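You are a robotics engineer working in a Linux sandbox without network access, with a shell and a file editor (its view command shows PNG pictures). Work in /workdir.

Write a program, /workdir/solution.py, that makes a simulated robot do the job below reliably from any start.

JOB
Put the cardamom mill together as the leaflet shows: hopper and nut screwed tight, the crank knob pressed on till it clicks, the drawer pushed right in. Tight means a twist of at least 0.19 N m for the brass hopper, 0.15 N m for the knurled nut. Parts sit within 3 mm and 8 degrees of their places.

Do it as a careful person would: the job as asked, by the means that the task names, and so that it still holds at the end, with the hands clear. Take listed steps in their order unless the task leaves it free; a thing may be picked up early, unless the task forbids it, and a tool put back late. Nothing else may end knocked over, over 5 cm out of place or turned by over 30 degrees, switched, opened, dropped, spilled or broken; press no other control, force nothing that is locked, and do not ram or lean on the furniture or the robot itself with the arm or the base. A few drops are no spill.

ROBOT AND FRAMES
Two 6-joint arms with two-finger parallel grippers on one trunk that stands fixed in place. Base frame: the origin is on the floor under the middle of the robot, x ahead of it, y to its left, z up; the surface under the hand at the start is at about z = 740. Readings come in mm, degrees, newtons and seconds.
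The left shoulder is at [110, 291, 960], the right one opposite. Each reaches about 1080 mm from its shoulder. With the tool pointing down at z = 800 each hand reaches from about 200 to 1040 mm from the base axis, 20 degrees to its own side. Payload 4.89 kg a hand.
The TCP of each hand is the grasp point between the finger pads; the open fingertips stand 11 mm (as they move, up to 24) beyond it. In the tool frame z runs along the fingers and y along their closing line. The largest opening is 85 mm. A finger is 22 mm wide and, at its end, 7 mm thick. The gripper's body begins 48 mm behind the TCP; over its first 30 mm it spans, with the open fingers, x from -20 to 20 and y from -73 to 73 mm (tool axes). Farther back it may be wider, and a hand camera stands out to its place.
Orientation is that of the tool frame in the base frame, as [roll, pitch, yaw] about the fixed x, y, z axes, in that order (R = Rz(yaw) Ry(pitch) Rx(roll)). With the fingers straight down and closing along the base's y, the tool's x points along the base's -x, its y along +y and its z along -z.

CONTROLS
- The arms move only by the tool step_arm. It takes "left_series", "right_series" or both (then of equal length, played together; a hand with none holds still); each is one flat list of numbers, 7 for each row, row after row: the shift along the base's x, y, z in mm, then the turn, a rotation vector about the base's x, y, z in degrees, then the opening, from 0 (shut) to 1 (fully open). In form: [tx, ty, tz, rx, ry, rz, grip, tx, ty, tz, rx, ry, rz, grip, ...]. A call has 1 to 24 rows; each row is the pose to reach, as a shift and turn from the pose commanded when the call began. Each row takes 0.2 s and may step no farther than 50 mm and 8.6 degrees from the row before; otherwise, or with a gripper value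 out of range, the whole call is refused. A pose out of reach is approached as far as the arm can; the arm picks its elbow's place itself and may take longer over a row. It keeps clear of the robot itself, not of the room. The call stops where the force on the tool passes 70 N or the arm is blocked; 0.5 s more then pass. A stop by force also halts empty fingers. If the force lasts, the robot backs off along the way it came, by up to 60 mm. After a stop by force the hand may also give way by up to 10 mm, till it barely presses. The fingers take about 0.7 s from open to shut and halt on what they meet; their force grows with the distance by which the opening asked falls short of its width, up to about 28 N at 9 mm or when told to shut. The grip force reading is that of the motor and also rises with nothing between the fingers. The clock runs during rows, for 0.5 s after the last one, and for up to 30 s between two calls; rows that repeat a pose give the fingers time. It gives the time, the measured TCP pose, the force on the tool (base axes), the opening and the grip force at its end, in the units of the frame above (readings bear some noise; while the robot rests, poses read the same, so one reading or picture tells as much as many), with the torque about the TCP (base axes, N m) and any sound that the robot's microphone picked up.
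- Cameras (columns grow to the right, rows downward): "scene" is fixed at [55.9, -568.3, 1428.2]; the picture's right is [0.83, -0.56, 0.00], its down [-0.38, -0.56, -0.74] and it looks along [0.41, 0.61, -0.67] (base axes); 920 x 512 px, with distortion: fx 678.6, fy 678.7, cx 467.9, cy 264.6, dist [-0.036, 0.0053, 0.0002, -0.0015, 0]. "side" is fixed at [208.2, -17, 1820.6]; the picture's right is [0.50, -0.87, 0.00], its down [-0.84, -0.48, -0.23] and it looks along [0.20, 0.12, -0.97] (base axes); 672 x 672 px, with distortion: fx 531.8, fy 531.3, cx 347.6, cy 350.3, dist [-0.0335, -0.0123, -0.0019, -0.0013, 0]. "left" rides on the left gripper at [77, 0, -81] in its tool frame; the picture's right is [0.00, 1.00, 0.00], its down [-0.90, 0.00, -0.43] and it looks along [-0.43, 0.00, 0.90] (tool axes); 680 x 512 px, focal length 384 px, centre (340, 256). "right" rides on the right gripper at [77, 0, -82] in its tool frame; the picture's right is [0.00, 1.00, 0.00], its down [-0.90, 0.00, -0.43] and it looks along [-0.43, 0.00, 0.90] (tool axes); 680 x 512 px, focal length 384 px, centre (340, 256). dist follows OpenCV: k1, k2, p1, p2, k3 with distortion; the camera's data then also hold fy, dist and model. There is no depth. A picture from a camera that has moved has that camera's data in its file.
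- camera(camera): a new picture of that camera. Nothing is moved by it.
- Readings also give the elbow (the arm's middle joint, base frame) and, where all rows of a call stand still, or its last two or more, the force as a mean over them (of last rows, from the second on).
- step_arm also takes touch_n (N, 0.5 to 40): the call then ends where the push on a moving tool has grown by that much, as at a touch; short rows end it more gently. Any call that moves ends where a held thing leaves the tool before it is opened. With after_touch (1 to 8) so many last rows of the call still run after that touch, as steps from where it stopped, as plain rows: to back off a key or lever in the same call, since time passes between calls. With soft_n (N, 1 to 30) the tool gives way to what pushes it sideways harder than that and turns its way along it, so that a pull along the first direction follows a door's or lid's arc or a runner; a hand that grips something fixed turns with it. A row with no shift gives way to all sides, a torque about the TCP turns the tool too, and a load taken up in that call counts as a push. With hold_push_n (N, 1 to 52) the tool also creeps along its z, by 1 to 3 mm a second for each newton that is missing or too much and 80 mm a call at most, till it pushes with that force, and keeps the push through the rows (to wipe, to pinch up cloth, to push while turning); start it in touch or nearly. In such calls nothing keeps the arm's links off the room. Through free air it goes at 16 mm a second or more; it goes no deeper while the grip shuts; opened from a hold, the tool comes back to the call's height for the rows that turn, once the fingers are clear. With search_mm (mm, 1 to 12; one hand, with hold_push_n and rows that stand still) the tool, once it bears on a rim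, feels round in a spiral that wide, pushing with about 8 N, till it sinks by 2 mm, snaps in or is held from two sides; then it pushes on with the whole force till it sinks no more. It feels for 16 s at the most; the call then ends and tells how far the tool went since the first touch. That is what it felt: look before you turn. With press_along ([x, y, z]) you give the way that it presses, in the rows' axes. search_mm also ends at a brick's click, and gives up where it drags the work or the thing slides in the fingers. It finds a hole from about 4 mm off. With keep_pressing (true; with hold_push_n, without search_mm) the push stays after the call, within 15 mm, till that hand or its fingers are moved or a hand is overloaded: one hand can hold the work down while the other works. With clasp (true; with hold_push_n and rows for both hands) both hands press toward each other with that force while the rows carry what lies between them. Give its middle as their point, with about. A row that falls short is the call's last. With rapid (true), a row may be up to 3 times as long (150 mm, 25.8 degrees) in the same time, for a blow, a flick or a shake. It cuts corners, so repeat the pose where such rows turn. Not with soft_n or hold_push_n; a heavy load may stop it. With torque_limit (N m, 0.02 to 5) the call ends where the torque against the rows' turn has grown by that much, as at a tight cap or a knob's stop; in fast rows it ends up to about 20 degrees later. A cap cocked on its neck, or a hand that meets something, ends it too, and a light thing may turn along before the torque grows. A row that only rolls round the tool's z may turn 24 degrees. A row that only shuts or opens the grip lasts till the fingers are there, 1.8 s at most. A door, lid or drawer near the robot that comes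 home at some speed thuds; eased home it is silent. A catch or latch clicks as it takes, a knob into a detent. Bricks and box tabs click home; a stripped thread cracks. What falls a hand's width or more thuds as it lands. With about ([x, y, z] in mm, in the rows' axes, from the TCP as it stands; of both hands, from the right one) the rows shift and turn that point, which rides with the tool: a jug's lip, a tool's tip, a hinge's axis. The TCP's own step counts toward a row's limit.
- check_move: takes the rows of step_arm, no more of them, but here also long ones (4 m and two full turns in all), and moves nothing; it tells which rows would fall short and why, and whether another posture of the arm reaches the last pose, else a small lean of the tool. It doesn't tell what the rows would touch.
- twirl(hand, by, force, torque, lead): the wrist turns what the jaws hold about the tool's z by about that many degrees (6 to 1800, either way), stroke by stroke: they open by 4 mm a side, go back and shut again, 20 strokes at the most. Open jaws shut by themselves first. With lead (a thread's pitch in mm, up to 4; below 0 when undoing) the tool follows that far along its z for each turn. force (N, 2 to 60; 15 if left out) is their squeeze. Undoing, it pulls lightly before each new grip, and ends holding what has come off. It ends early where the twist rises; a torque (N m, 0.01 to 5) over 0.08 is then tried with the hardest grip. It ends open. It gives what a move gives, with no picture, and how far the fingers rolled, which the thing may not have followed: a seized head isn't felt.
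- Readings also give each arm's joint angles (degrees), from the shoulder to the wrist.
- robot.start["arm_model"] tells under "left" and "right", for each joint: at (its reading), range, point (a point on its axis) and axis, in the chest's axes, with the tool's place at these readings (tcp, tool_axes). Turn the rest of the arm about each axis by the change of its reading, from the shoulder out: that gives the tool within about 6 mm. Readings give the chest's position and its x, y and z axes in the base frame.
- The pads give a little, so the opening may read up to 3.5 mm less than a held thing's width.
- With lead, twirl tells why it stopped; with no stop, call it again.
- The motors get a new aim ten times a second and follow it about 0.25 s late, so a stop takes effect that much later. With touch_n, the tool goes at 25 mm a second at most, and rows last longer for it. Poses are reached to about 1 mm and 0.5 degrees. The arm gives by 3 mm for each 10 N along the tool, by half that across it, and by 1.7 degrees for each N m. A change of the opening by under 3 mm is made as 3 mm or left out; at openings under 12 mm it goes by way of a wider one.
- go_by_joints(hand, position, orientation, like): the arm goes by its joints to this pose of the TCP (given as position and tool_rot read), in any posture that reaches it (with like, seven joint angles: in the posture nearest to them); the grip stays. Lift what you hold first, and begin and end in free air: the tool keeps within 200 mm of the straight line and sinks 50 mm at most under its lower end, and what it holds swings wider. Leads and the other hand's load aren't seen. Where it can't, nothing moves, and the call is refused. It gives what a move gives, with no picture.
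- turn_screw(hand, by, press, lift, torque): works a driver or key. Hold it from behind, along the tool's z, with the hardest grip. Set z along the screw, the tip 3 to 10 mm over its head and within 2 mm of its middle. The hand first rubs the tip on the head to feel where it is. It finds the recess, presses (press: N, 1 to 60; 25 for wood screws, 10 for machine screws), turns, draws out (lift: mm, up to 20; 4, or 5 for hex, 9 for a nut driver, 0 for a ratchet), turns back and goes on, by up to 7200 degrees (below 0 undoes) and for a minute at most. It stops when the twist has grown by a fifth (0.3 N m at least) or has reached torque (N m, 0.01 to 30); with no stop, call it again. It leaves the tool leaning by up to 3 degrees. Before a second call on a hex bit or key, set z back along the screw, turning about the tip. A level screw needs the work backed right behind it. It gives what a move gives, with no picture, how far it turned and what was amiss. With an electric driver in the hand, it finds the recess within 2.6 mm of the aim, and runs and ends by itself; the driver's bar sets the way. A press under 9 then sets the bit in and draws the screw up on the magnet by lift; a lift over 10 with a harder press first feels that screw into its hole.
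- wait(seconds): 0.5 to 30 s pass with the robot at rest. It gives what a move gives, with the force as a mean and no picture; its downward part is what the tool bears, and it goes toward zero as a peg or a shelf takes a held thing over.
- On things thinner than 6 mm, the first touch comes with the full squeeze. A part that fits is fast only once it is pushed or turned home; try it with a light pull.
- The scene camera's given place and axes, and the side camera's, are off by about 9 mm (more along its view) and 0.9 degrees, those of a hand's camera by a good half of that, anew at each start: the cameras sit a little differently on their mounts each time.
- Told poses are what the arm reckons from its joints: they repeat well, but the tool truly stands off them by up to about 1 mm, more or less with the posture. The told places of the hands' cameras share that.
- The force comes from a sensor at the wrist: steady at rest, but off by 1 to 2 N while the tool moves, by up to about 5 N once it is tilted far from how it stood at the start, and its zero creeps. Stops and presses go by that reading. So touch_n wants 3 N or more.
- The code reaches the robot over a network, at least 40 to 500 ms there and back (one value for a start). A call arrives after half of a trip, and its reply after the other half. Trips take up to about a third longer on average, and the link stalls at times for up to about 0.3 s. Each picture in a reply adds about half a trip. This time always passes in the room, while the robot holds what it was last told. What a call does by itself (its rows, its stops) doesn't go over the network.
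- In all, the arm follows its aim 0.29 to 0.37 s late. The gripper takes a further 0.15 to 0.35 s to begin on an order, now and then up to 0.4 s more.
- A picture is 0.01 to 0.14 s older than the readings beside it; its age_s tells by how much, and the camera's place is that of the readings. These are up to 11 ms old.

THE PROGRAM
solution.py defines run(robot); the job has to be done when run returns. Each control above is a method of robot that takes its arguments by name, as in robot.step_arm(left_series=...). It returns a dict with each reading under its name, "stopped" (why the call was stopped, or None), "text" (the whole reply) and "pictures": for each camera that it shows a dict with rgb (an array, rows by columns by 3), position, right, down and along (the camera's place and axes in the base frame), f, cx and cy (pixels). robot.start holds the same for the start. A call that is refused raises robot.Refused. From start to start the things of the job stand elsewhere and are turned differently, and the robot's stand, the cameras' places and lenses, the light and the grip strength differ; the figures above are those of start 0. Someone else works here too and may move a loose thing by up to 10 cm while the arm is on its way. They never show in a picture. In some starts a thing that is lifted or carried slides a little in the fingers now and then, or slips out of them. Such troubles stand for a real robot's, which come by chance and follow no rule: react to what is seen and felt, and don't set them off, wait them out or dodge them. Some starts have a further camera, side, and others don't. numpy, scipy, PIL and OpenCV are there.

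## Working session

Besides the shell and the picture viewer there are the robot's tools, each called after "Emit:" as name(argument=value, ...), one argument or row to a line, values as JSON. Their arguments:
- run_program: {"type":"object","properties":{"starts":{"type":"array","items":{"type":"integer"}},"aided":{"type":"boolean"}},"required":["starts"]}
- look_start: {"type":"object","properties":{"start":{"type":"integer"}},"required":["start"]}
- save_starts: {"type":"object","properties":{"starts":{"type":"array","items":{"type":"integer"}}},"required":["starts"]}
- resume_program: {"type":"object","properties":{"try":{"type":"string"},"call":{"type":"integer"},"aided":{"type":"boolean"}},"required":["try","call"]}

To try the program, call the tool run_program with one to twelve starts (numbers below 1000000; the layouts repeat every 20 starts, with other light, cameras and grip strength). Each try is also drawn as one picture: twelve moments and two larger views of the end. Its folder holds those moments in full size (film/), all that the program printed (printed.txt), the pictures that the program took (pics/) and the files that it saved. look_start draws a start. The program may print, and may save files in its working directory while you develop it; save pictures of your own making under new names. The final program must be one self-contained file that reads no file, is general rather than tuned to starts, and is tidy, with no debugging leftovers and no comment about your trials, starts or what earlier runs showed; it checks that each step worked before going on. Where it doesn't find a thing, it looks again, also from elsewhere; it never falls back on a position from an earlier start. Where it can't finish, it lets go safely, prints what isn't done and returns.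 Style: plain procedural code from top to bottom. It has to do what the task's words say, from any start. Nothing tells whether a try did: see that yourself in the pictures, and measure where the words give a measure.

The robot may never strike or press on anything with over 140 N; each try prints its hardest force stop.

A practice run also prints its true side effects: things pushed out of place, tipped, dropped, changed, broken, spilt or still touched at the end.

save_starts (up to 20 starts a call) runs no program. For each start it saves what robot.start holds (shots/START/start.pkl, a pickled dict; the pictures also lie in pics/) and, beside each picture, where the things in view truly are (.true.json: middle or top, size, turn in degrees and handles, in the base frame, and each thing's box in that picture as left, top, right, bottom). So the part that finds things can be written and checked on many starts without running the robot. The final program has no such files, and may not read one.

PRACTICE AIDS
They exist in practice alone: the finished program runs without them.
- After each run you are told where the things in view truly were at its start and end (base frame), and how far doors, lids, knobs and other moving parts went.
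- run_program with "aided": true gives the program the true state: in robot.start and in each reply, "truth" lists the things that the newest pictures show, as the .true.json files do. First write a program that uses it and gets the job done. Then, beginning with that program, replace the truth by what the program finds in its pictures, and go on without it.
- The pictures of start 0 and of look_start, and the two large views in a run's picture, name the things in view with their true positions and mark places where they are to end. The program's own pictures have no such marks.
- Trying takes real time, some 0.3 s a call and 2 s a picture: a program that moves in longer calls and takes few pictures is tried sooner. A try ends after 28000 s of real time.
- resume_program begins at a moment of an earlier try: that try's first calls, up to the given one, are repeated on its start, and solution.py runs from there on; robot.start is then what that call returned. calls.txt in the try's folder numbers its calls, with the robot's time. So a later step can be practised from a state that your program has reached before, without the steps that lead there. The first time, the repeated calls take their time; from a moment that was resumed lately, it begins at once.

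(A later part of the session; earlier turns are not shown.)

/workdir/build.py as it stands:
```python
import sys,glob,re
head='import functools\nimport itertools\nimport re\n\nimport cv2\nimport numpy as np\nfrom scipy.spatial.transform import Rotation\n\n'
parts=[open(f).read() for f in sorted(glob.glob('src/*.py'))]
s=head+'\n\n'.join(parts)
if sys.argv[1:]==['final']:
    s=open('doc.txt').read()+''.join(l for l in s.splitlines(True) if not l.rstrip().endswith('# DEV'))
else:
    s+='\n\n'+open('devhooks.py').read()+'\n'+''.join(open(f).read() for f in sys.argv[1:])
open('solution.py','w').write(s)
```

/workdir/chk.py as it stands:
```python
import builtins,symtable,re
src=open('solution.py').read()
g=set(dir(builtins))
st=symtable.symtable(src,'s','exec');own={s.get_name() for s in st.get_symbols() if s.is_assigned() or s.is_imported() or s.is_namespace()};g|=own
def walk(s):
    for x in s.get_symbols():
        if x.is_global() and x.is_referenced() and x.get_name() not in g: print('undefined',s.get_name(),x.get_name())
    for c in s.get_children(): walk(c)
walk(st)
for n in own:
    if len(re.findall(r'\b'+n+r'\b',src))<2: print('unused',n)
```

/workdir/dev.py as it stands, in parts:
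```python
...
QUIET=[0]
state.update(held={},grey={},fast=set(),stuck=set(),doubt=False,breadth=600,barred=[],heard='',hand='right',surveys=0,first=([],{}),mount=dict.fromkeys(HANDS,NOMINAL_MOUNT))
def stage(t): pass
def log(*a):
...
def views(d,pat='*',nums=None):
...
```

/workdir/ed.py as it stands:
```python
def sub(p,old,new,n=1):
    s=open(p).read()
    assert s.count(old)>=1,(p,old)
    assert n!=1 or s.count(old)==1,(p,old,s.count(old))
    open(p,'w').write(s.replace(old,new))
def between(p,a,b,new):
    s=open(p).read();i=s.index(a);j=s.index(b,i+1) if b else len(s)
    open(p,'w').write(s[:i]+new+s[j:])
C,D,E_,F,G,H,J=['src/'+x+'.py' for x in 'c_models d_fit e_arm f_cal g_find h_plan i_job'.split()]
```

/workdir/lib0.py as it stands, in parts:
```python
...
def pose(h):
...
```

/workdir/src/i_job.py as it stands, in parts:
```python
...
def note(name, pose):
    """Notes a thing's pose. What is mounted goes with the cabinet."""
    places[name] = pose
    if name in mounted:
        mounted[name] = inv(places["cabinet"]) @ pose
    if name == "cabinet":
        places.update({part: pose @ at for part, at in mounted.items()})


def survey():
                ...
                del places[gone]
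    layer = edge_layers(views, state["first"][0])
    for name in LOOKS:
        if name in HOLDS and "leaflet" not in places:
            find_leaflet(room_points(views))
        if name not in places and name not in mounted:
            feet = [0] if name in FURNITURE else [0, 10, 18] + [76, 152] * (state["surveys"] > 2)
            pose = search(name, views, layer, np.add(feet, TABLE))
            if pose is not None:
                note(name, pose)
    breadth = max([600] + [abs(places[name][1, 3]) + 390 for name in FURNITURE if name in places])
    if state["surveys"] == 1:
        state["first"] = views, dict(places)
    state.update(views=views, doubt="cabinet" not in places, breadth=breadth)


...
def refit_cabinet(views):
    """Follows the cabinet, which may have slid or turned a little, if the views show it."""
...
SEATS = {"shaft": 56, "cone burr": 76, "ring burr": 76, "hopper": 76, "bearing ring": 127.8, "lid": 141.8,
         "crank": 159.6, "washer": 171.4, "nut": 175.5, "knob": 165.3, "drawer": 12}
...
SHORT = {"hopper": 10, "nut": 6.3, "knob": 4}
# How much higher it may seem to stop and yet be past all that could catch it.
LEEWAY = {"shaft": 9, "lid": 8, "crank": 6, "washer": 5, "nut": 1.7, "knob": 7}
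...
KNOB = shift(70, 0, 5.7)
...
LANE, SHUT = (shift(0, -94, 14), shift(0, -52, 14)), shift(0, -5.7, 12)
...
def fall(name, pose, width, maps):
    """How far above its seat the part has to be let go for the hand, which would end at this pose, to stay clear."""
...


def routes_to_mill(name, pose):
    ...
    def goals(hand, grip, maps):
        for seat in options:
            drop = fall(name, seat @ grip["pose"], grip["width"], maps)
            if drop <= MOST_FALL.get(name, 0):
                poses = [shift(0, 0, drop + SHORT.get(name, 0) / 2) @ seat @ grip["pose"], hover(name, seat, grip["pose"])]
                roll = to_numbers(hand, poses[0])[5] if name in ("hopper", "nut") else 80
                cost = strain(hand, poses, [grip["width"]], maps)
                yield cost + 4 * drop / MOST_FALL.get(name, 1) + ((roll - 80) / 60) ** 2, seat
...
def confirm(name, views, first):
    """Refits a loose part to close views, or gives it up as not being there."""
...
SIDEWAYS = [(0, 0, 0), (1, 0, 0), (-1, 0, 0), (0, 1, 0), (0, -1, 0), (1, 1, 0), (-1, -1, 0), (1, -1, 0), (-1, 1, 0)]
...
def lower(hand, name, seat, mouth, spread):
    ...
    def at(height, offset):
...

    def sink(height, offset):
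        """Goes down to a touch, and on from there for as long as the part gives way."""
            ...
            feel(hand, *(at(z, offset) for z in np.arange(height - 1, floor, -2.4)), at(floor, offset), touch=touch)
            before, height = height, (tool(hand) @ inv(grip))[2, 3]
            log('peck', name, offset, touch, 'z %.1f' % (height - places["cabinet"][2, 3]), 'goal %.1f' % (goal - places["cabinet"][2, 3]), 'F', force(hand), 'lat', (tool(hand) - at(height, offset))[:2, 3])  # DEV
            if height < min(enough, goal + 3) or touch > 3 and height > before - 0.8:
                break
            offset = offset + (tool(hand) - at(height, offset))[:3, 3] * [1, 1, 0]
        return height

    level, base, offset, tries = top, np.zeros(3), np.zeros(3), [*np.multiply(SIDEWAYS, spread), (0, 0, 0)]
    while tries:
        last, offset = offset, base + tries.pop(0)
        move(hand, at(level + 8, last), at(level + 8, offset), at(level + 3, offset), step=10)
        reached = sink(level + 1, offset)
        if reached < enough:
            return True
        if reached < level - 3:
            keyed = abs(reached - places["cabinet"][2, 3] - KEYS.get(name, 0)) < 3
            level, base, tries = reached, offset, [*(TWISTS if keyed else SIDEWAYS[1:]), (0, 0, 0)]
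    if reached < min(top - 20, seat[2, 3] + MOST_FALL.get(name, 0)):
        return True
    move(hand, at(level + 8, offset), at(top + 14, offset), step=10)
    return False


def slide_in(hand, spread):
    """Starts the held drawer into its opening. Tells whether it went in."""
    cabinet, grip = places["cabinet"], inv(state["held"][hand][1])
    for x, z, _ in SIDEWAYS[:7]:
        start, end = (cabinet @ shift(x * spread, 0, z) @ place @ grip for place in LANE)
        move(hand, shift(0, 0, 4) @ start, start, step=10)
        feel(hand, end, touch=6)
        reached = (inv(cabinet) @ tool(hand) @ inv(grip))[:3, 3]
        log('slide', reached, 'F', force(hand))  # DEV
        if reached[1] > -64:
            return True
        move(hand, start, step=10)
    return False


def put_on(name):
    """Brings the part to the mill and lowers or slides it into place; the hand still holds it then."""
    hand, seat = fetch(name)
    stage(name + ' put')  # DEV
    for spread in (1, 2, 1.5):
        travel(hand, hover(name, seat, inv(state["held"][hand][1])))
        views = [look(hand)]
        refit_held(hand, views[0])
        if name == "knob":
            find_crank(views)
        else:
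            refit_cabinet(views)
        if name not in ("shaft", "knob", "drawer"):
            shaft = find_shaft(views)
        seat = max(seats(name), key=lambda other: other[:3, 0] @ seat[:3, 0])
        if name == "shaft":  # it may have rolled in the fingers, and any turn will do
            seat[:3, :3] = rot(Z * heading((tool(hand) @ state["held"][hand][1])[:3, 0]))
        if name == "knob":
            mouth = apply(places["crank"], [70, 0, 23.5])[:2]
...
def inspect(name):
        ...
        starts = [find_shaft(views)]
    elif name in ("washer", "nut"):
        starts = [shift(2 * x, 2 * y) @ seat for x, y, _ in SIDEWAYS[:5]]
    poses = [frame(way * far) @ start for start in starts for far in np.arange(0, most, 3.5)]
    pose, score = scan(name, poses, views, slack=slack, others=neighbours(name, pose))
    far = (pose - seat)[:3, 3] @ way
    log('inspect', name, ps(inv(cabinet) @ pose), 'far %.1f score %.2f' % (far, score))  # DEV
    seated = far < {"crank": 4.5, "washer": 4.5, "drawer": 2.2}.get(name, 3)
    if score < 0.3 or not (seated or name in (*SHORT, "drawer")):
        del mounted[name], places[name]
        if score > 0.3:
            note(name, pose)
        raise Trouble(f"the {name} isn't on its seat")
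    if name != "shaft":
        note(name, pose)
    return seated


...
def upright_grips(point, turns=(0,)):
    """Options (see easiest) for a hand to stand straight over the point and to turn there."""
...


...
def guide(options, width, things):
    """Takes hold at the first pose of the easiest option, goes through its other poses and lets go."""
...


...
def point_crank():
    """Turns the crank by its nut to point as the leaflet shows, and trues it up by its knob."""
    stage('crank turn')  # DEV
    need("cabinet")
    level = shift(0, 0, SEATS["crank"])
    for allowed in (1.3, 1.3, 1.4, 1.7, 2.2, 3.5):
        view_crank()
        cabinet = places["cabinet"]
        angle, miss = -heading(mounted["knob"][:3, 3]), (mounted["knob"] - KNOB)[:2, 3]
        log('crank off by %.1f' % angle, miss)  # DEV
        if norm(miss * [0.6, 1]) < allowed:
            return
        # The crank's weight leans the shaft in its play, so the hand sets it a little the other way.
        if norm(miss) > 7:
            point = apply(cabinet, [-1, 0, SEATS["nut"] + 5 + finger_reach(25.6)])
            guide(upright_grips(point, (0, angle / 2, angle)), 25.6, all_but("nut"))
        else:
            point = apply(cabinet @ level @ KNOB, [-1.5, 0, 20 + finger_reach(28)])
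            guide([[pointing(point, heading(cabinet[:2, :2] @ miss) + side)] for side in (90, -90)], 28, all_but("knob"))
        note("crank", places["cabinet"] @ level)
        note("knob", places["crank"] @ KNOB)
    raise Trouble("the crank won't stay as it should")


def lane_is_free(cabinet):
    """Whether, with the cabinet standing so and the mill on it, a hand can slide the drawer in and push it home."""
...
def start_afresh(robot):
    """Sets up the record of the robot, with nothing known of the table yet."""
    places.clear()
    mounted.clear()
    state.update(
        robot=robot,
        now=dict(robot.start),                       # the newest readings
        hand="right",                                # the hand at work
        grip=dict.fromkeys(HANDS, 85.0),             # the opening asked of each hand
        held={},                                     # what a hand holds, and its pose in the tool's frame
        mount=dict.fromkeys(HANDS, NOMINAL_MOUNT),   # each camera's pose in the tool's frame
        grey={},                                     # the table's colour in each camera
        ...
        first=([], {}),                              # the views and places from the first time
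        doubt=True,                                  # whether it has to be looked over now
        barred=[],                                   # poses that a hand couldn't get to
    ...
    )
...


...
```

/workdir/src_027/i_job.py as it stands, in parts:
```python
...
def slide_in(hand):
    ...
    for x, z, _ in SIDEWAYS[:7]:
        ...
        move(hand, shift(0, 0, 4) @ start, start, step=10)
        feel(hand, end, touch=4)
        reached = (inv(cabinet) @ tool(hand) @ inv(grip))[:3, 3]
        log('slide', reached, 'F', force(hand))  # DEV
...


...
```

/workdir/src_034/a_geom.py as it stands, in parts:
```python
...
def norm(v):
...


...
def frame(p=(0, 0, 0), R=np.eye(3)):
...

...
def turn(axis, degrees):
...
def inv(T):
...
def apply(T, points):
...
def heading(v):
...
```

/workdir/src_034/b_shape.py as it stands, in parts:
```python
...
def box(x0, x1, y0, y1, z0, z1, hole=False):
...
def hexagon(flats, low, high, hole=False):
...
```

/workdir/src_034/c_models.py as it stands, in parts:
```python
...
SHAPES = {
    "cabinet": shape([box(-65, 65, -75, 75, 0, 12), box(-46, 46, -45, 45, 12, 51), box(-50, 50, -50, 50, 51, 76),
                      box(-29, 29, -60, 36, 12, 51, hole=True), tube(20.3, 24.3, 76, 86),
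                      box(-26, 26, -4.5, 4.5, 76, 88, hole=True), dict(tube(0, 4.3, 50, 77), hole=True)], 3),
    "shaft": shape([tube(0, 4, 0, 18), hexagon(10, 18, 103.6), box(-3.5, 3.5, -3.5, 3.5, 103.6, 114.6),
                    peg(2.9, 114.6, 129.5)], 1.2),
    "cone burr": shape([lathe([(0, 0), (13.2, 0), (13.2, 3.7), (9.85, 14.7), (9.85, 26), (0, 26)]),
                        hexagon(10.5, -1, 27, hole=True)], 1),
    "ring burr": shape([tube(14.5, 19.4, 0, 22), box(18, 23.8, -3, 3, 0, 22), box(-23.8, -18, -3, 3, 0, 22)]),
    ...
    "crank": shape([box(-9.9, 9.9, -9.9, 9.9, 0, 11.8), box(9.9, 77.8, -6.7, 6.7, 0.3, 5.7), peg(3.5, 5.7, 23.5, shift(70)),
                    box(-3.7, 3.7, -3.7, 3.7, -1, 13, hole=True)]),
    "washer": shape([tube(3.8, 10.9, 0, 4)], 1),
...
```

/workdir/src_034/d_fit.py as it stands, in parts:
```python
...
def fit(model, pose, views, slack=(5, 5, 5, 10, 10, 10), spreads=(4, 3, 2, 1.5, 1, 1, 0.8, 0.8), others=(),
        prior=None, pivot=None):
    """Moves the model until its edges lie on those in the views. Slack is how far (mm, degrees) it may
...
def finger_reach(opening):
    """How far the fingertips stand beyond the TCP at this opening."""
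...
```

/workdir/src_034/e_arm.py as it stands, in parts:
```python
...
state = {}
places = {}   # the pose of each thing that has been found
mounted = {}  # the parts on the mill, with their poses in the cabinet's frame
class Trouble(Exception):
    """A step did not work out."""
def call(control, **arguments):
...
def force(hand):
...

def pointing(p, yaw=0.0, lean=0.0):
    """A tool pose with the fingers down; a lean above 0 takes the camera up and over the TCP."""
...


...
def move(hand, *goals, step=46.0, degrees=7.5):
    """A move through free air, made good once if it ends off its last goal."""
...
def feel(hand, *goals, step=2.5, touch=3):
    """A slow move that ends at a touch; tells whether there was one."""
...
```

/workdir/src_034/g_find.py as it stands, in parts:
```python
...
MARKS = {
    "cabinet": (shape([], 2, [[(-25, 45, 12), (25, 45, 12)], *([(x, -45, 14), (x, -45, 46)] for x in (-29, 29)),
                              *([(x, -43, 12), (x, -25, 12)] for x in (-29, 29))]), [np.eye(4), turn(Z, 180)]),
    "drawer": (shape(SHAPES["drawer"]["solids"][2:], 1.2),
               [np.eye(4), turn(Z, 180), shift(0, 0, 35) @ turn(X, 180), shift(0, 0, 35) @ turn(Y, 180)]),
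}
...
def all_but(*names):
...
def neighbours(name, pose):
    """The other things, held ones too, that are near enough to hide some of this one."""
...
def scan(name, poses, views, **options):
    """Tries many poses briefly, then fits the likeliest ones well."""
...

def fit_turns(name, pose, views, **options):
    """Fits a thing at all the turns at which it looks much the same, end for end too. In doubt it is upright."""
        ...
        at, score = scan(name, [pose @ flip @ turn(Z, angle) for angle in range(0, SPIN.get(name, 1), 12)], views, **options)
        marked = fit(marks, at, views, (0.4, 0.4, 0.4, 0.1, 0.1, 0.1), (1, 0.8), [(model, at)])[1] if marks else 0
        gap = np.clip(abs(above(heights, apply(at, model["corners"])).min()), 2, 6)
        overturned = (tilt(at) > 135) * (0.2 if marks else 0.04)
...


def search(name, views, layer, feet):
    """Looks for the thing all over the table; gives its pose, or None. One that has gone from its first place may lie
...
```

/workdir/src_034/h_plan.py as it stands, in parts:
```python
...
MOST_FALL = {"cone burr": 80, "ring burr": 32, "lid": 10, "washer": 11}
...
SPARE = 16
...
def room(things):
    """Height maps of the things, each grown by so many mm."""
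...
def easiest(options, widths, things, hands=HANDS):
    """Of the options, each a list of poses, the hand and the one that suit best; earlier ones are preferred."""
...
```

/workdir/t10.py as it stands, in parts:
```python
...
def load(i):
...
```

View /tmp/o.png

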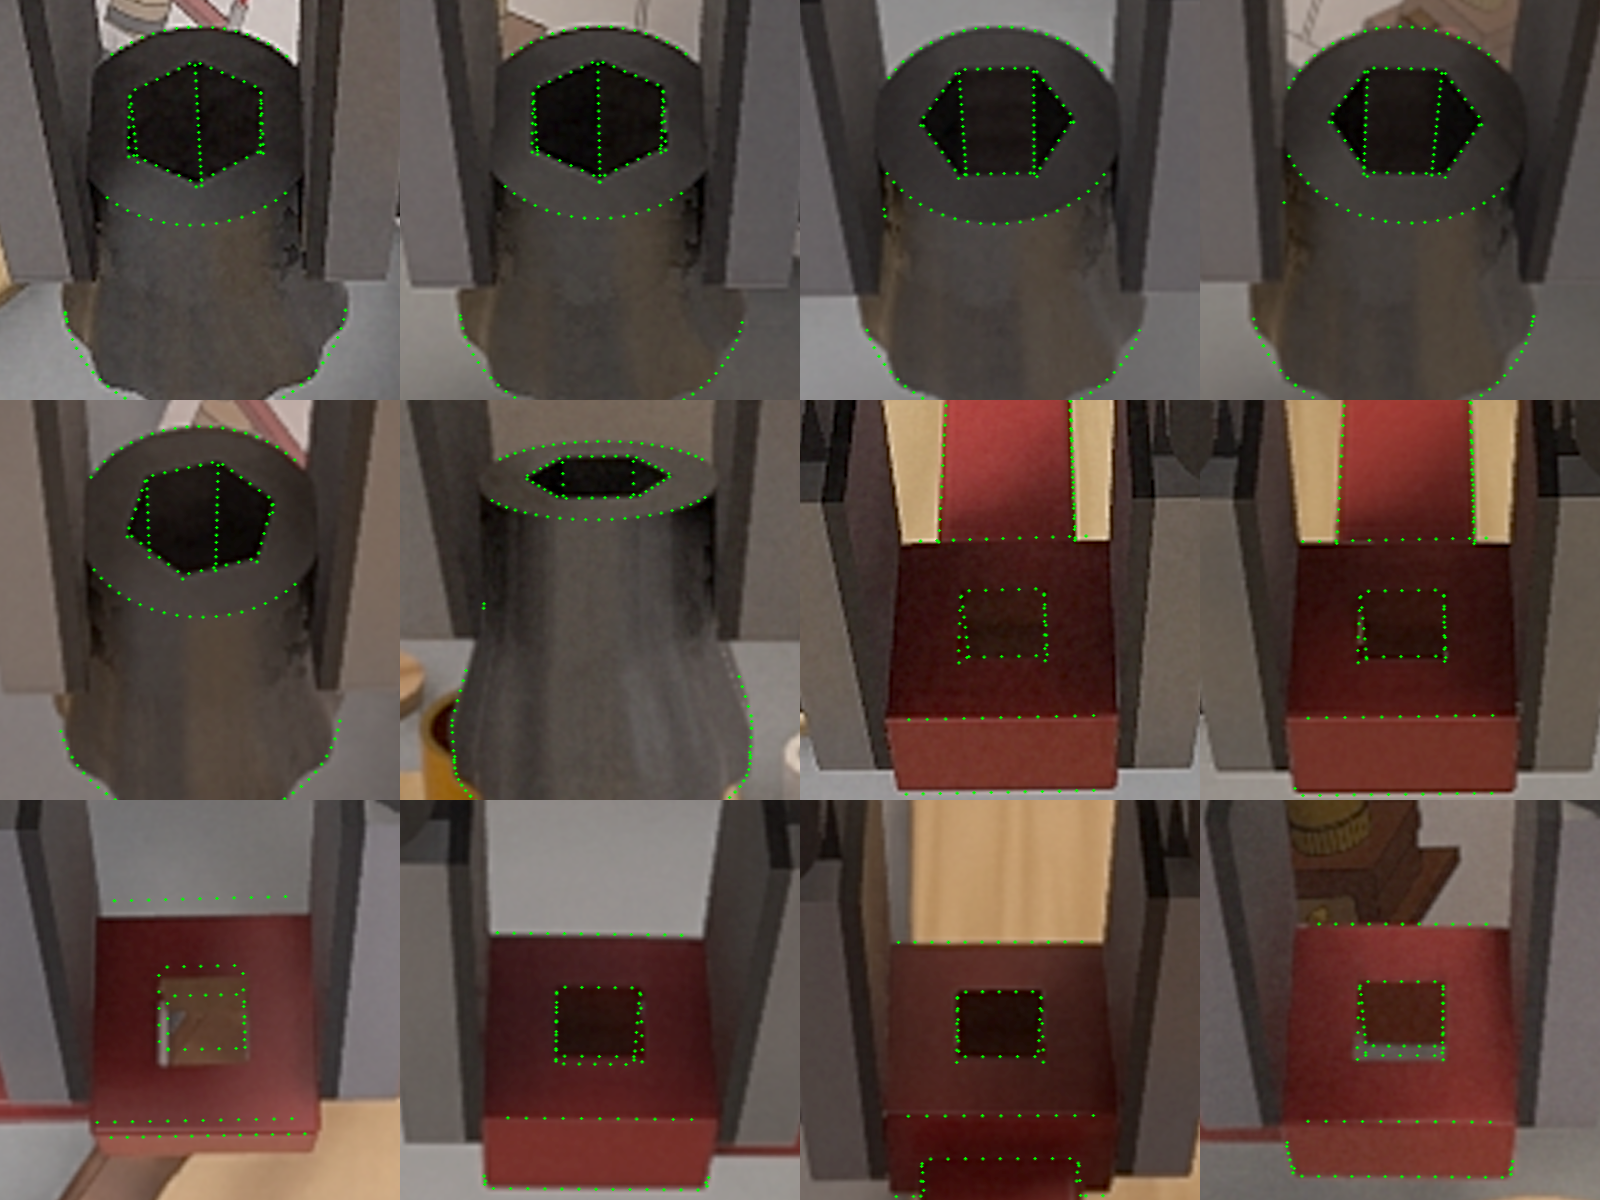

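```bash
cd /workdir && cat > t35.py <<'E'
from dev import *
QUIET[0]=1
for d in sorted(glob.glob('runs/03[34]_start*'))+['runs/029_start71','runs/032_start148']:
    for l in open(d+'/log.txt'):
        m=re.search(r'v(\d+) c\d+\] inspect drawer.*far ([-\d.]+) score ([\d.]+)',l)
        if m:
            n=int(m[1]);V=views(d,nums=[n-1,n]);v=V[-1]
            if not v['places']: continue
            places.clear();places.update(v['places']);mounted.clear();mounted.update(v['mounted'])
            refit_cabinet(V)
            seat=places['cabinet']@SHUT
            poses=[frame(-places['cabinet'][:3,1]*far)@seat for far in np.arange(0,64,3.5)]
            oth=neighbours('drawer',seat)
            p,s=scan('drawer',poses,V,slack=(2,2,.5,1,1,2),others=oth)
            mk=fit(MARKS['drawer'][0],p,V,(0.4,0.4,0.4,0.1,0.1,0.1),(1,0.8),[(SHAPES['drawer'],p),*oth])[1]
            print(d[-6:],n,m[2],m[3],'%.2f marks %.2f'%(s,mk),(inv(seat)@p)[:3,3])
E
python3 t35.py; cat t5.py; cat t9.py | head -30
```

```text
art142 101 0.0 0.54 0.54 marks 0.47 [-0.59 -0.03  0.86]
art143 126 0.5 0.57 0.57 marks 0.54 [-0.56 -0.49  1.  ]
art144 92 -0.1 0.66 0.66 marks 0.60 [-0.05  0.13  0.85]
art146 101 1.1 0.55 0.55 marks 0.52 [ 0.43 -1.13  0.99]
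art147 86 0.7 0.57 0.57 marks 0.51 [-0.49 -0.73  0.96]
art148 104 0.4 0.49 0.49 marks 0.39 [-0.48 -0.4   0.54]
art149 122 0.0 0.54 0.54 marks 0.47 [ 0.34 -0.01  0.8 ]
art151 89 0.9 0.59 0.59 marks 0.49 [ 0.17 -0.95  1.18]
art160 89 -0.0 0.65 0.65 marks 0.55 [0.72 0.   0.93]
art162 95 0.1 0.60 0.60 marks 0.49 [-0.64 -0.15  1.02]
art163 95 0.1 0.59 0.59 marks 0.51 [ 0.37 -0.09  0.96]
art164 110 0.7 0.60 0.60 marks 0.53 [ 0.1  -0.69  0.89]
art168 112 0.7 0.61 0.61 marks 0.52 [-0.35 -0.66  1.29]
art170 92 0.2 0.57 0.57 marks 0.49 [ 0.67 -0.16  1.06]
art173 107 0.8 0.50 0.50 marks 0.46 [-0.21 -0.76  0.97]
art177 152 0.2 0.64 0.64 marks 0.54 [ 1.05 -0.19  0.77]
art179 130 49.3 0.31 0.31 marks 0.13 [ -0.2  -49.28   0.5 ]
art179 132 0.3 0.34 0.34 marks 0.16 [ 0.02 -0.33  0.  ]
tart71 100 0.6 0.46 0.46 marks 0.37 [-0.23 -0.6   0.84]
from dev import *
import sys
QUIET[0]=1
for i in map(int,sys.argv[1:]):
    t0=time.time();places.clear();V=views(glob.glob(f'runs/02[45]_start{100+i}')[0]);T=truth(i)
    for h in HANDS: calibrate(h,[v for v in V if v['hand']==h])
    layer=edge_layers(V,[]);out=f'{i}:'
    for n in LOOKS:
        if n in HOLDS and 'leaflet' not in places: find_leaflet(room_points(V))
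        p=search(n,V,layer,(740,) if n in FURNITURE else (740,750,758))
        if n=='shaft':
            S=places['draining board']@SOCKET;out+=f" shaftcol {colour(n,S,seeing(V,S,SHAPES[n]))}"
        if p is None: out+=f' NO {n}';continue
        places[n]=p
        t=T.get(NAMES[n])
        if t:
            d=apply(places[n],SHAPES[n]['middle'])-t['centre'];e=abs(tilt(places[n])-t['tilt']);y=wrap(heading(places[n][:3,0])-t['yaw'],{'drawer':360,'crank':360,'cabinet':360}.get(n,180))
            if norm(d)>2.5 or e>8 or (abs(y)>5 and n in('drawer','crank','ring burr',*FURNITURE)): out+=f' [{n} {d.round(1)} t{e:.0f} y{y:.0f}]'
    print(out,'%.0fs'%(time.time()-t0),flush=True)
    pickle.dump((dict(places),SHAPES.get('leaflet'),state['mount'],state['grey']),open(f'places{i}.pkl','wb'))
from dev import *
def choose(n):
    r=choose_route(n)
    if r is None: raise Trouble("no way")
    return r
import sys
QUIET[0]=1
for i in map(int,sys.argv[1:]):
    t0=time.time();P,SHAPES['leaflet'],_,_=pickle.load(open(f'places{i}.pkl','rb'));places.clear();places.update(P);mounted.clear()
    state['breadth']=max([600] + [abs(places[name][1, 3]) + 390 for name in FURNITURE if name in places])
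    C=places['cabinet'];G=place_for_cabinet();out=f'{i}: '
    if G is not None: out+='SHIFT '+ps(inv(C)@G)[:30];C=places['cabinet']=G
    for n in SEATS:
        try:
            for k in range(3):
                hand,g,goal,direct=choose(n);state['hand']=hand;grip=g['pose']
                a,b=to_numbers(hand,places[n]@grip),to_numbers(hand,goal@grip)
                out+=f" | {n[:4]} {hand[0]}{'' if direct else ' STAGE'} {norm(a[3:5]):.0f}/{norm(b[3:5]):.0f}"+(f" c{g['cost']}" if g['cost']>.3 else '')
                if direct:
                    d=fall(n,goal@grip,g['width'],room(all_but(n)))
                    if d>3: out+=f' f{d:.0f}'
                places[n]=goal
                if direct: break
        except Trouble as e: out+=f' | {e}';places[n]=seats(n)[0]
        mounted[n]=inv(C)@places[n]
        if n=='knob':
            A=C@turn(Z,heading(C[:3,0])-heading(places['crank'][:3,0]))@inv(C)
            crank=places['crank'];poses=[pointing(apply(crank, [62, 0, 4]), heading(crank[:3, 0]), lean) @ shift(0, 0, -23) for lean in (60, 52,45)]
            out+=' fork '+''.join('+' if easiest([[pose, pose @ BACK]], [45], all_but("crank","knob"), ["left"])[0] else '-' for pose in poses)
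            for m in('crank','knob'): places[m]=A@places[m]
```

```bash
cd /workdir && cat > p49.py <<'E'
from ed import *
sub(C,'hexagon(10.5, -1, 27, hole=True)','hexagon(10.6, -0.1, 26.1, hole=True)')
sub(C,'box(-3.7, 3.7, -3.7, 3.7, -1, 13, hole=True)','box(-3.8, 3.8, -3.8, 3.8, -0.1, 11.9, hole=True)')
sub(G,'''def fit_turns(name, pose, views, **options):''','''def marks_shown(name, pose, views):
    """The share of the thing's marks that the views confirm."""
    return fit(MARKS[name][0], pose, views, (0.4, 0.4, 0.4, 0.1, 0.1, 0.1), (1, 0.8), [(SHAPES[name], pose)])[1]


def fit_turns(name, pose, views, **options):''')
sub(G,'''        marked = fit(marks, at, views, (0.4, 0.4, 0.4, 0.1, 0.1, 0.1), (1, 0.8), [(model, at)])[1] if marks else 0
''','''        marked = marks_shown(name, at, views) if marks else 0
''')
sub(J,'''    if score < 0.3 or not (seated or name in (*SHORT, "drawer")):
        del mounted[name], places[name]
        if score > 0.3:
''','''    seen = score > 0.38 and (name not in MARKS or marks_shown(name, pose, views) > 0.25)
    if not seen or not (seated or name in (*SHORT, "drawer")):
        del mounted[name], places[name]
        if seen:
''')
sub(E_,'''def pointing(''','''def load(hand):
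    """The weight that the hand bears at rest."""
    call("wait", seconds=0.5)
    return -force(hand)[2]


def pointing(''')
sub(J,'''    level, base, offset, tries = top, np.zeros(3), np.zeros(3), [*np.multiply(SIDEWAYS, spread), (0, 0, 0)]
''','''    level, base, offset, tries = top, np.zeros(3), np.zeros(3), [*np.multiply(SIDEWAYS, spread), (0, 0, 0)]
    own_weight = load(hand) if name in THREADED else None
''')
sub(J,'''            return True
        if reached < level - 3:
''','''            return True
        if name in THREADED:  # if its thread has caught all the same, the mill comes up with it
            move(hand, at(reached + 4, offset), step=10)
            if load(hand) > own_weight + 1.2:
                log('caught', own_weight, force(hand))  # DEV
                sink(reached + 3, offset)
                return True
        if reached < level - 3:
''')
s=open(J).read()
s=s.replace('("hopper", "nut")','THREADED')
s=s.replace('''# How much higher it may seem''','''THREADED = ("hopper", "nut")
# How much higher it may seem''')
open(J,'w').write(s)
sub(J,'''        feel(hand, end, touch=6)
''','''        feel(hand, end, touch=4)
''')
sub(J,'''        if name == "knob":
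            mouth = apply(places["crank"], [70, 0, 23.5])[:2]
''','''        planned, grip = state["taken"][0], inv(state["held"][hand][1])
        if norm((grip - planned["pose"])[:3, 3]) > 5:
            if fall(name, seat @ grip, planned["width"], room(places)) > MOST_FALL.get(name, 0) + 3:
                raise Trouble(f"the {name} has slid so that the fingers are in the way")
        if name == "knob":
            mouth = apply(places["crank"], [70, 0, 23.5])[:2]
''')
between(J,'''        if norm(miss) > 7:
''','''        note("crank", places["cabinet"] @ level)''','''        point = apply(cabinet @ level @ KNOB, [-1.5, 0, 20 + finger_reach(28)])
        by_knob = [[pointing(point, heading(cabinet[:2, :2] @ miss) + side)] for side in (90, -90)]
        if norm(miss) < 7 and easiest(by_knob, [28, 28 + SPARE], all_but("knob"))[0]:
            guide(by_knob, 28, all_but("knob"))
        else:
            point = apply(cabinet, [-1, 0, SEATS["nut"] + 5 + finger_reach(25.6)])
            guide(upright_grips(point, (0, angle / 2, angle)), 25.6, all_but("nut"))
''')
E
python3 p49.py && grep -n THREADED src/*.py | cut -c1-170 && python3 build.py && python3 chk.py
export OMP_NUM_THREADS=1 OPENBLAS_NUM_THREADS=1
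(python3 t5.py 0 1 2 3 4 5 6 7 8 9 > /tmp/a.txt 2>&1 &) ; python3 t5.py 10 11 12 13 14 15 16 17 18 19 > /tmp/b.txt 2>&1; sleep 20; cat /tmp/a.txt /tmp/b.txt | sed 's/shaftcol \[[^]]*\]//'
```

```text
src/i_job.py:158:THREADED = ("hopper", "nut")
src/i_job.py:208:                roll = to_numbers(hand, poses[0])[5] if name in THREADED else 80
src/i_job.py:411:    own_weight = load(hand) if name in THREADED else None
src/i_job.py:418:        if name in THREADED:  # if its thread has caught all the same, the mill comes up with it
src/i_job.py:655:    if name not in THREADED and state["held"]:
src/i_job.py:658:        if name in THREADED and name not in state["fast"]:
unused json
unused os
unused run
0:  44s
1:  41s
2:  41s
3:  47s
4:  45s
5:  43s
6:  46s
7:  47s
8:  45s
9:  48s
10:  44s
11:  46s
12:  46s
13:  45s
14:  43s
15:  40s
16:  44s
17: [crank [ 1.  -1.2 -2.4] t1 y-1]  46s
18:  49s
19:  51s
```

```bash
cd /workdir && grep -H "search \(drawer\|cabinet\|crank\|ring burr\)" runs/03[2-4]*/log.txt runs/029*/log.txt | awk -F: '{k=$1; split($2,a,"search "); split(a[2],b," \\["); n[k b[1]]++; l[k b[1]]=l[k b[1]] "\n" $1 " " substr($2,1,100)} END{for(k in n) if(n[k]>1) print l[k]}' | cut -c6-140 | head -70
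```

```text
033_start142/log.txt [55 v12 c17] search drawer [333.58 372.09 750.78] yaw -1.0 tilt [-6.82 -0.48] 0.36 before 0.18 [0.15
033_start142/log.txt [932 v95 c248] search drawer [325.88 372.21 749.47] yaw 0.7 tilt [-0.   -0.12] 0.55 before 0.18 [0.1

033_start143/log.txt [60 v12 c17] search drawer [482.11 213.69 750.12] yaw 150.9 tilt [ 0.18 -0.02] 0.60 before 0.18 [0.3
033_start143/log.txt [1212 v121 c301] search drawer [471.41 151.77 750.54] yaw 149.1 tilt [ 0.18 -0.37] 0.66 before 0.18 

032_start140/log.txt [56 v12 c17] search cabinet [482.29  92.89 739.96] yaw -84.1 tilt [ 0.05 -0.26] 0.61 before 0.18 [0.
032_start140/log.txt [155 v26 c37] search cabinet [503.54 161.42 739.85] yaw -86.8 tilt [-0.02 -0.13] 0.66 before 0.18 [0

029_start66/log.txt [51 v12 c17] search drawer [378.82 217.14 750.01] yaw 94.9 tilt [-0.2  -0.71] 0.62 [0.3  0.27 0.26 0
029_start66/log.txt [1193 v141 c316] search drawer [379.56 243.53 749.83] yaw 95.3 tilt [-0.29 -0.72] 0.64 [0.32 0.29 0.

034_start177/log.txt [53 v12 c17] search crank [ 454.29 -400.37  740.24] yaw -21.2 tilt [-1.28 -1.56] 0.67 before 0.18 [0
034_start177/log.txt [726 v98 c210] search crank [ 452.79 -400.76  738.89] yaw -21.4 tilt [-0.7  -1.28] 0.70 before 0.18 
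034_start177/log.txt [816 v113 c236] search crank [ 621.   -109.91  740.38] yaw -111.9 tilt [ 1.23 -0.05] 0.60 before 0.1

033_start146/log.txt [64 v12 c17] search ring burr [699.27 322.7  739.83] yaw -45.5 tilt [-0.25 -0.06] 0.69 before 0.18 [
033_start146/log.txt [301 v41 c73] search ring burr [756.17 380.22 740.1 ] yaw 132.8 tilt [-0.21  0.29] 0.71 before 0.18 

034_start175/log.txt [54 v12 c17] search cabinet [503.79  84.92 739.22] yaw -128.9 tilt [-0.11 -0.15] 0.65 before 0.18 [0
034_start175/log.txt [646 v79 c208] search cabinet [499.84 118.63 739.33] yaw 34.5 tilt [-0.28 -0.15] 0.61 before 0.18 [0

032_start148/log.txt [62 v12 c17] search cabinet [521.79  62.67 739.87] yaw -5.9 tilt [-0.05  0.13] 0.62 before 0.18 [0.3
032_start148/log.txt [252 v33 c60] search cabinet [518.93 104.49 739.78] yaw -19.7 tilt [-0.04  0.02] 0.62 before 0.18 [0

034_start168/log.txt [58 v12 c17] search crank [ 522.13 -224.47  739.83] yaw 0.0 tilt [-0.23  0.11] 0.64 before 0.18 [0.3
034_start168/log.txt [584 v68 c153] search crank [550.67 -94.37 761.19] yaw 50.4 tilt [ 42.08 -37.36] 0.55 before 0.18 [0

029_start66/log.txt [51 v12 c17] search ring burr [700.24 322.67 740.56] yaw -45.4 tilt [-0.49  0.07] 0.73 [0.3  0.17 0.
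029_start66/log.txt [343 v56 c104] search ring burr [703.97 327.03 739.53] yaw 135.0 tilt [-0.3  -0.66] 0.68 [0.34 0.26 

034_start179/log.txt [58 v12 c17] search cabinet [760.72 -31.24 738.96] yaw 9.2 tilt [-0.01  0.15] 0.61 before 0.18 [0.32
034_start179/log.txt [1215 v128 c311] search cabinet [765.42   2.8  740.67] yaw -5.9 tilt [-0.17  0.14] 0.47 before 0.18 

034_start179/log.txt [58 v12 c17] search crank [ 587.6  -348.57  740.15] yaw -22.7 tilt [ 0.15 -0.78] 0.62 before 0.18 [0
034_start179/log.txt [555 v65 c146] search crank [ 589.72 -350.27  739.93] yaw -22.4 tilt [0.62 0.36] 0.68 before 0.18 [0
034_start179/log.txt [644 v80 c171] search crank [ 590.19 -349.55  740.27] yaw -23.0 tilt [-0.1  -0.81] 0.66 before 0.18 

033_start143/log.txt [60 v12 c17] search ring burr [714.01 187.72 749.78] yaw 91.5 tilt [-0.37  0.1 ] 0.68 before 0.18 [0
033_start143/log.txt [328 v44 c86] search ring burr [715.33 188.03 750.04] yaw 91.7 tilt [-0.32 -0.  ] 0.65 before 0.18 [
```

```bash
cd /workdir && cat > p50.py <<'E'
from ed import *
sub(J,'''    if name == "cabinet":
        places.update(''','''    if name == "cabinet":
        state["facing"] = pose[:3, 1]
        places.update(''')
sub(J,'''            if pose is not None:
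                note(name, pose)
    breadth''','''            if pose is not None:
                # From afar the cabinet looks much the same both ways round, and a shove doesn't turn it that far.
                reverse = name == "cabinet" and pose[:3, 1] @ state["facing"] < 0
                note(name, pose @ turn(Z, 180 * reverse))
    breadth''')
sub(J,'''        doubt=True,  ''','''        facing=np.zeros(3),                          # the cabinet's y, as it was last seen
        doubt=True,  ''')
E
python3 p50.py && python3 build.py && python3 chk.py && sed -i 's/doubt=False,/doubt=False,facing=np.zeros(3),/' dev.py && cp -r src src_035
export OMP_NUM_THREADS=1 OPENBLAS_NUM_THREADS=1
(python3 t9.py 0 1 2 3 4 5 6 7 8 9 > /tmp/a.txt 2>&1 &) ; python3 t9.py 10 11 12 13 14 15 16 17 18 19 > /tmp/b.txt 2>&1; sleep 15; cat /tmp/a.txt /tmp/b.txt | cut -c1-330
```

```text
unused run
unused json
unused os
0:  | shaf r 0/0 | cone r 0/0 f26 | ring l 30/30 | hopp l 1/0 | bear l 1/0 | lid l 10/10 | cran r 8/10 | wash r 2/0 | nut r 2/0 | knob r 1/0 fork +++ | draw l 30/30 push left 10 13s
1:  | shaf l 0/0 | cone r 1/0 f26 | ring l 30/30 | hopp l 0/0 | bear l 1/0 | lid l 0/0 | cran r 5/10 | wash r 8/0 | nut r 1/0 | knob r 44/40 fork +++ | draw l 30/30 push left 10 8s
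2:  | shaf r 0/0 | cone r STAGE 48/50 c0.6 | cone r 0/0 f26 | ring l 30/30 | hopp l 15/0 | bear l 1/0 | lid l 0/0 | cran r 9/0 | wash r 3/0 | nut r 4/0 | knob r 0/0 fork +++ | draw l 10/10 push right 10 15s
3: SHIFT [-0. 40.  0.] yaw -12.0 tilt [ | shaf r 0/0 | cone r 0/0 f26 | ring l 30/30 | hopp l 1/0 | bear l 1/0 | lid l 1/0 | cran r 21/20 c1.0 | wash r 1/0 | nut r 0/0 | knob r STAGE 44/70 | knob r 0/0 fork +++ | draw l STAGE 0/0 | draw r 10/10 push right 10 17s
4:  | shaf r 0/0 | cone r 2/0 f26 | ring l 15/30 | hopp l 1/0 | bear l 0/0 | lid l 1/0 | cran r 10/10 c1.0 | wash r 2/0 | nut r 2/0 | knob r STAGE 42/70 | knob r 0/0 fork +++ | draw l 10/10 push left 10 15s
5:  | shaf r 0/0 | cone r 1/0 f26 | ring l 30/30 | hopp l 1/0 | bear l 1/0 | lid l 1/0 | cran r 2/10 | wash r 3/0 | nut r 2/0 | knob r 23/60 fork +++ | draw r 10/10 push right 10 8s
6:  | shaf r 0/0 | cone r 1/0 f26 | ring l 30/30 | hopp l 10/0 | bear l 1/0 | lid l 17/0 | cran r 8/0 | wash r 3/0 | nut r 2/0 | knob r 0/0 fork +++ | draw r 10/10 push right 10 11s
7:  | shaf r 0/0 | cone r 0/0 f26 | ring l 29/30 | hopp l 1/0 | bear l 1/0 | lid l 1/0 | cran r 0/0 | wash r 3/0 | nut r 2/0 | knob r 43/40 fork +++ | draw l 10/10 push left 10 8s
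8: SHIFT [ 0. 20.  0.] yaw -12.0 tilt [ | shaf l 0/0 | cone r 1/0 f26 | ring l 30/30 | hopp l 0/0 | bear r 10/10 | lid l 1/0 | cran r 1/0 c1.0 | wash r 1/0 | nut r 2/0 | knob r 22/60 fork +++ | draw l 9/0 push left 10 8s
9:  | shaf r 0/0 | cone r 0/0 f26 | ring l 30/30 | hopp l 1/0 | bear l 0/0 | lid l 0/0 | cran r 0/0 | wash r 3/0 | nut r 1/0 | knob r 32/50 c1.2 fork +++ | draw r 10/10 push right 10 8s
10:  | shaf r 0/0 | cone r 2/30 | ring l 30/30 | hopp l 0/0 | bear l 1/0 | lid l 0/0 | cran r 20/20 c1.0 | wash r 2/0 | nut r 2/0 | knob r 43/40 fork +++ | draw r 0/0 push right 10 9s
11:  | shaf r 0/0 | cone r 0/0 f26 | ring l 30/30 | hopp l 0/0 | bear l 0/0 | lid l 0/0 | cran r 9/0 c0.5 | wash r 6/0 | nut r 1/0 | knob r 0/0 fork +++ | draw r 10/10 push right 10 11s
12:  | shaf r 0/0 | cone r 1/0 f26 | ring l 30/30 | hopp l 1/0 | bear l 0/0 | lid l 12/0 | cran r 10/10 c1.0 | wash r 5/0 | nut r 2/0 | knob r 43/40 fork +++ | draw l 10/10 push left 10 9s
13:  | shaf r 0/0 | cone r 0/0 f26 | ring l 19/30 | hopp l 16/0 | bear l 2/0 | lid l 0/0 | cran r 1/0 | wash r 7/0 | nut r 4/0 | knob r 34/50 fork +++ | draw l 10/10 push left 10 8s
14:  | shaf r 0/0 | cone r STAGE 39/60 c0.6 | cone r 0/0 f26 | ring l 17/30 | hopp l 1/0 | bear l 0/0 | lid l 0/0 | cran r 1/0 c1.0 | wash r 4/0 | nut r 1/0 | knob r 0/0 fork +++ | draw l 0/0 push left 10 13s
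15:  | shaf l 0/0 | cone r 1/0 f26 | ring l 30/30 | hopp l 0/0 | bear l 1/0 | lid l 8/10 | cran r 3/0 | wash r 2/0 | nut r 2/0 | knob r 1/0 fork +++ | draw l STAGE 20/20 | draw l 0/0 push left 10 13s
16:  | shaf r 0/0 | cone r 1/0 f26 | ring r 30/30 | hopp l 19/0 | bear l 1/0 | lid l 0/0 | cran r 7/0 c0.5 | wash r 5/0 | nut r 2/0 | knob r 23/60 c0.6 fork +++ | draw r 10/10 push right 10 9s
17:  | shaf r 0/0 | cone r 0/0 f26 | ring l 32/30 | hopp l 10/0 | bear l 0/0 | lid l 12/0 | cran r 1/0 c1.0 | wash r 1/0 | nut r 1/0 | knob l 24/60 c1.2 fork +++ | draw l 10/10 push left 10 8s
18:  | shaf r 0/0 | cone r STAGE 47/50 c1.45 | cone r 0/0 f26 | ring r 16/30 | hopp l 0/0 | bear l 0/0 | lid l 18/0 | cran r 0/0 | wash r 1/0 | nut r 4/0 | knob r STAGE 11/70 | knob r 0/0 fork +++ | draw r 10/10 push right 10 17s
19:  | shaf r 10/10 | cone r 10/10 f26 | ring l 30/30 | hopp l 1/0 | bear l 21/0 | lid l 0/0 | cran r 0/0 | wash r 1/0 | nut r 2/0 | knob r 33/50 fork +++ | draw r 10/10 push right 10 9s
```

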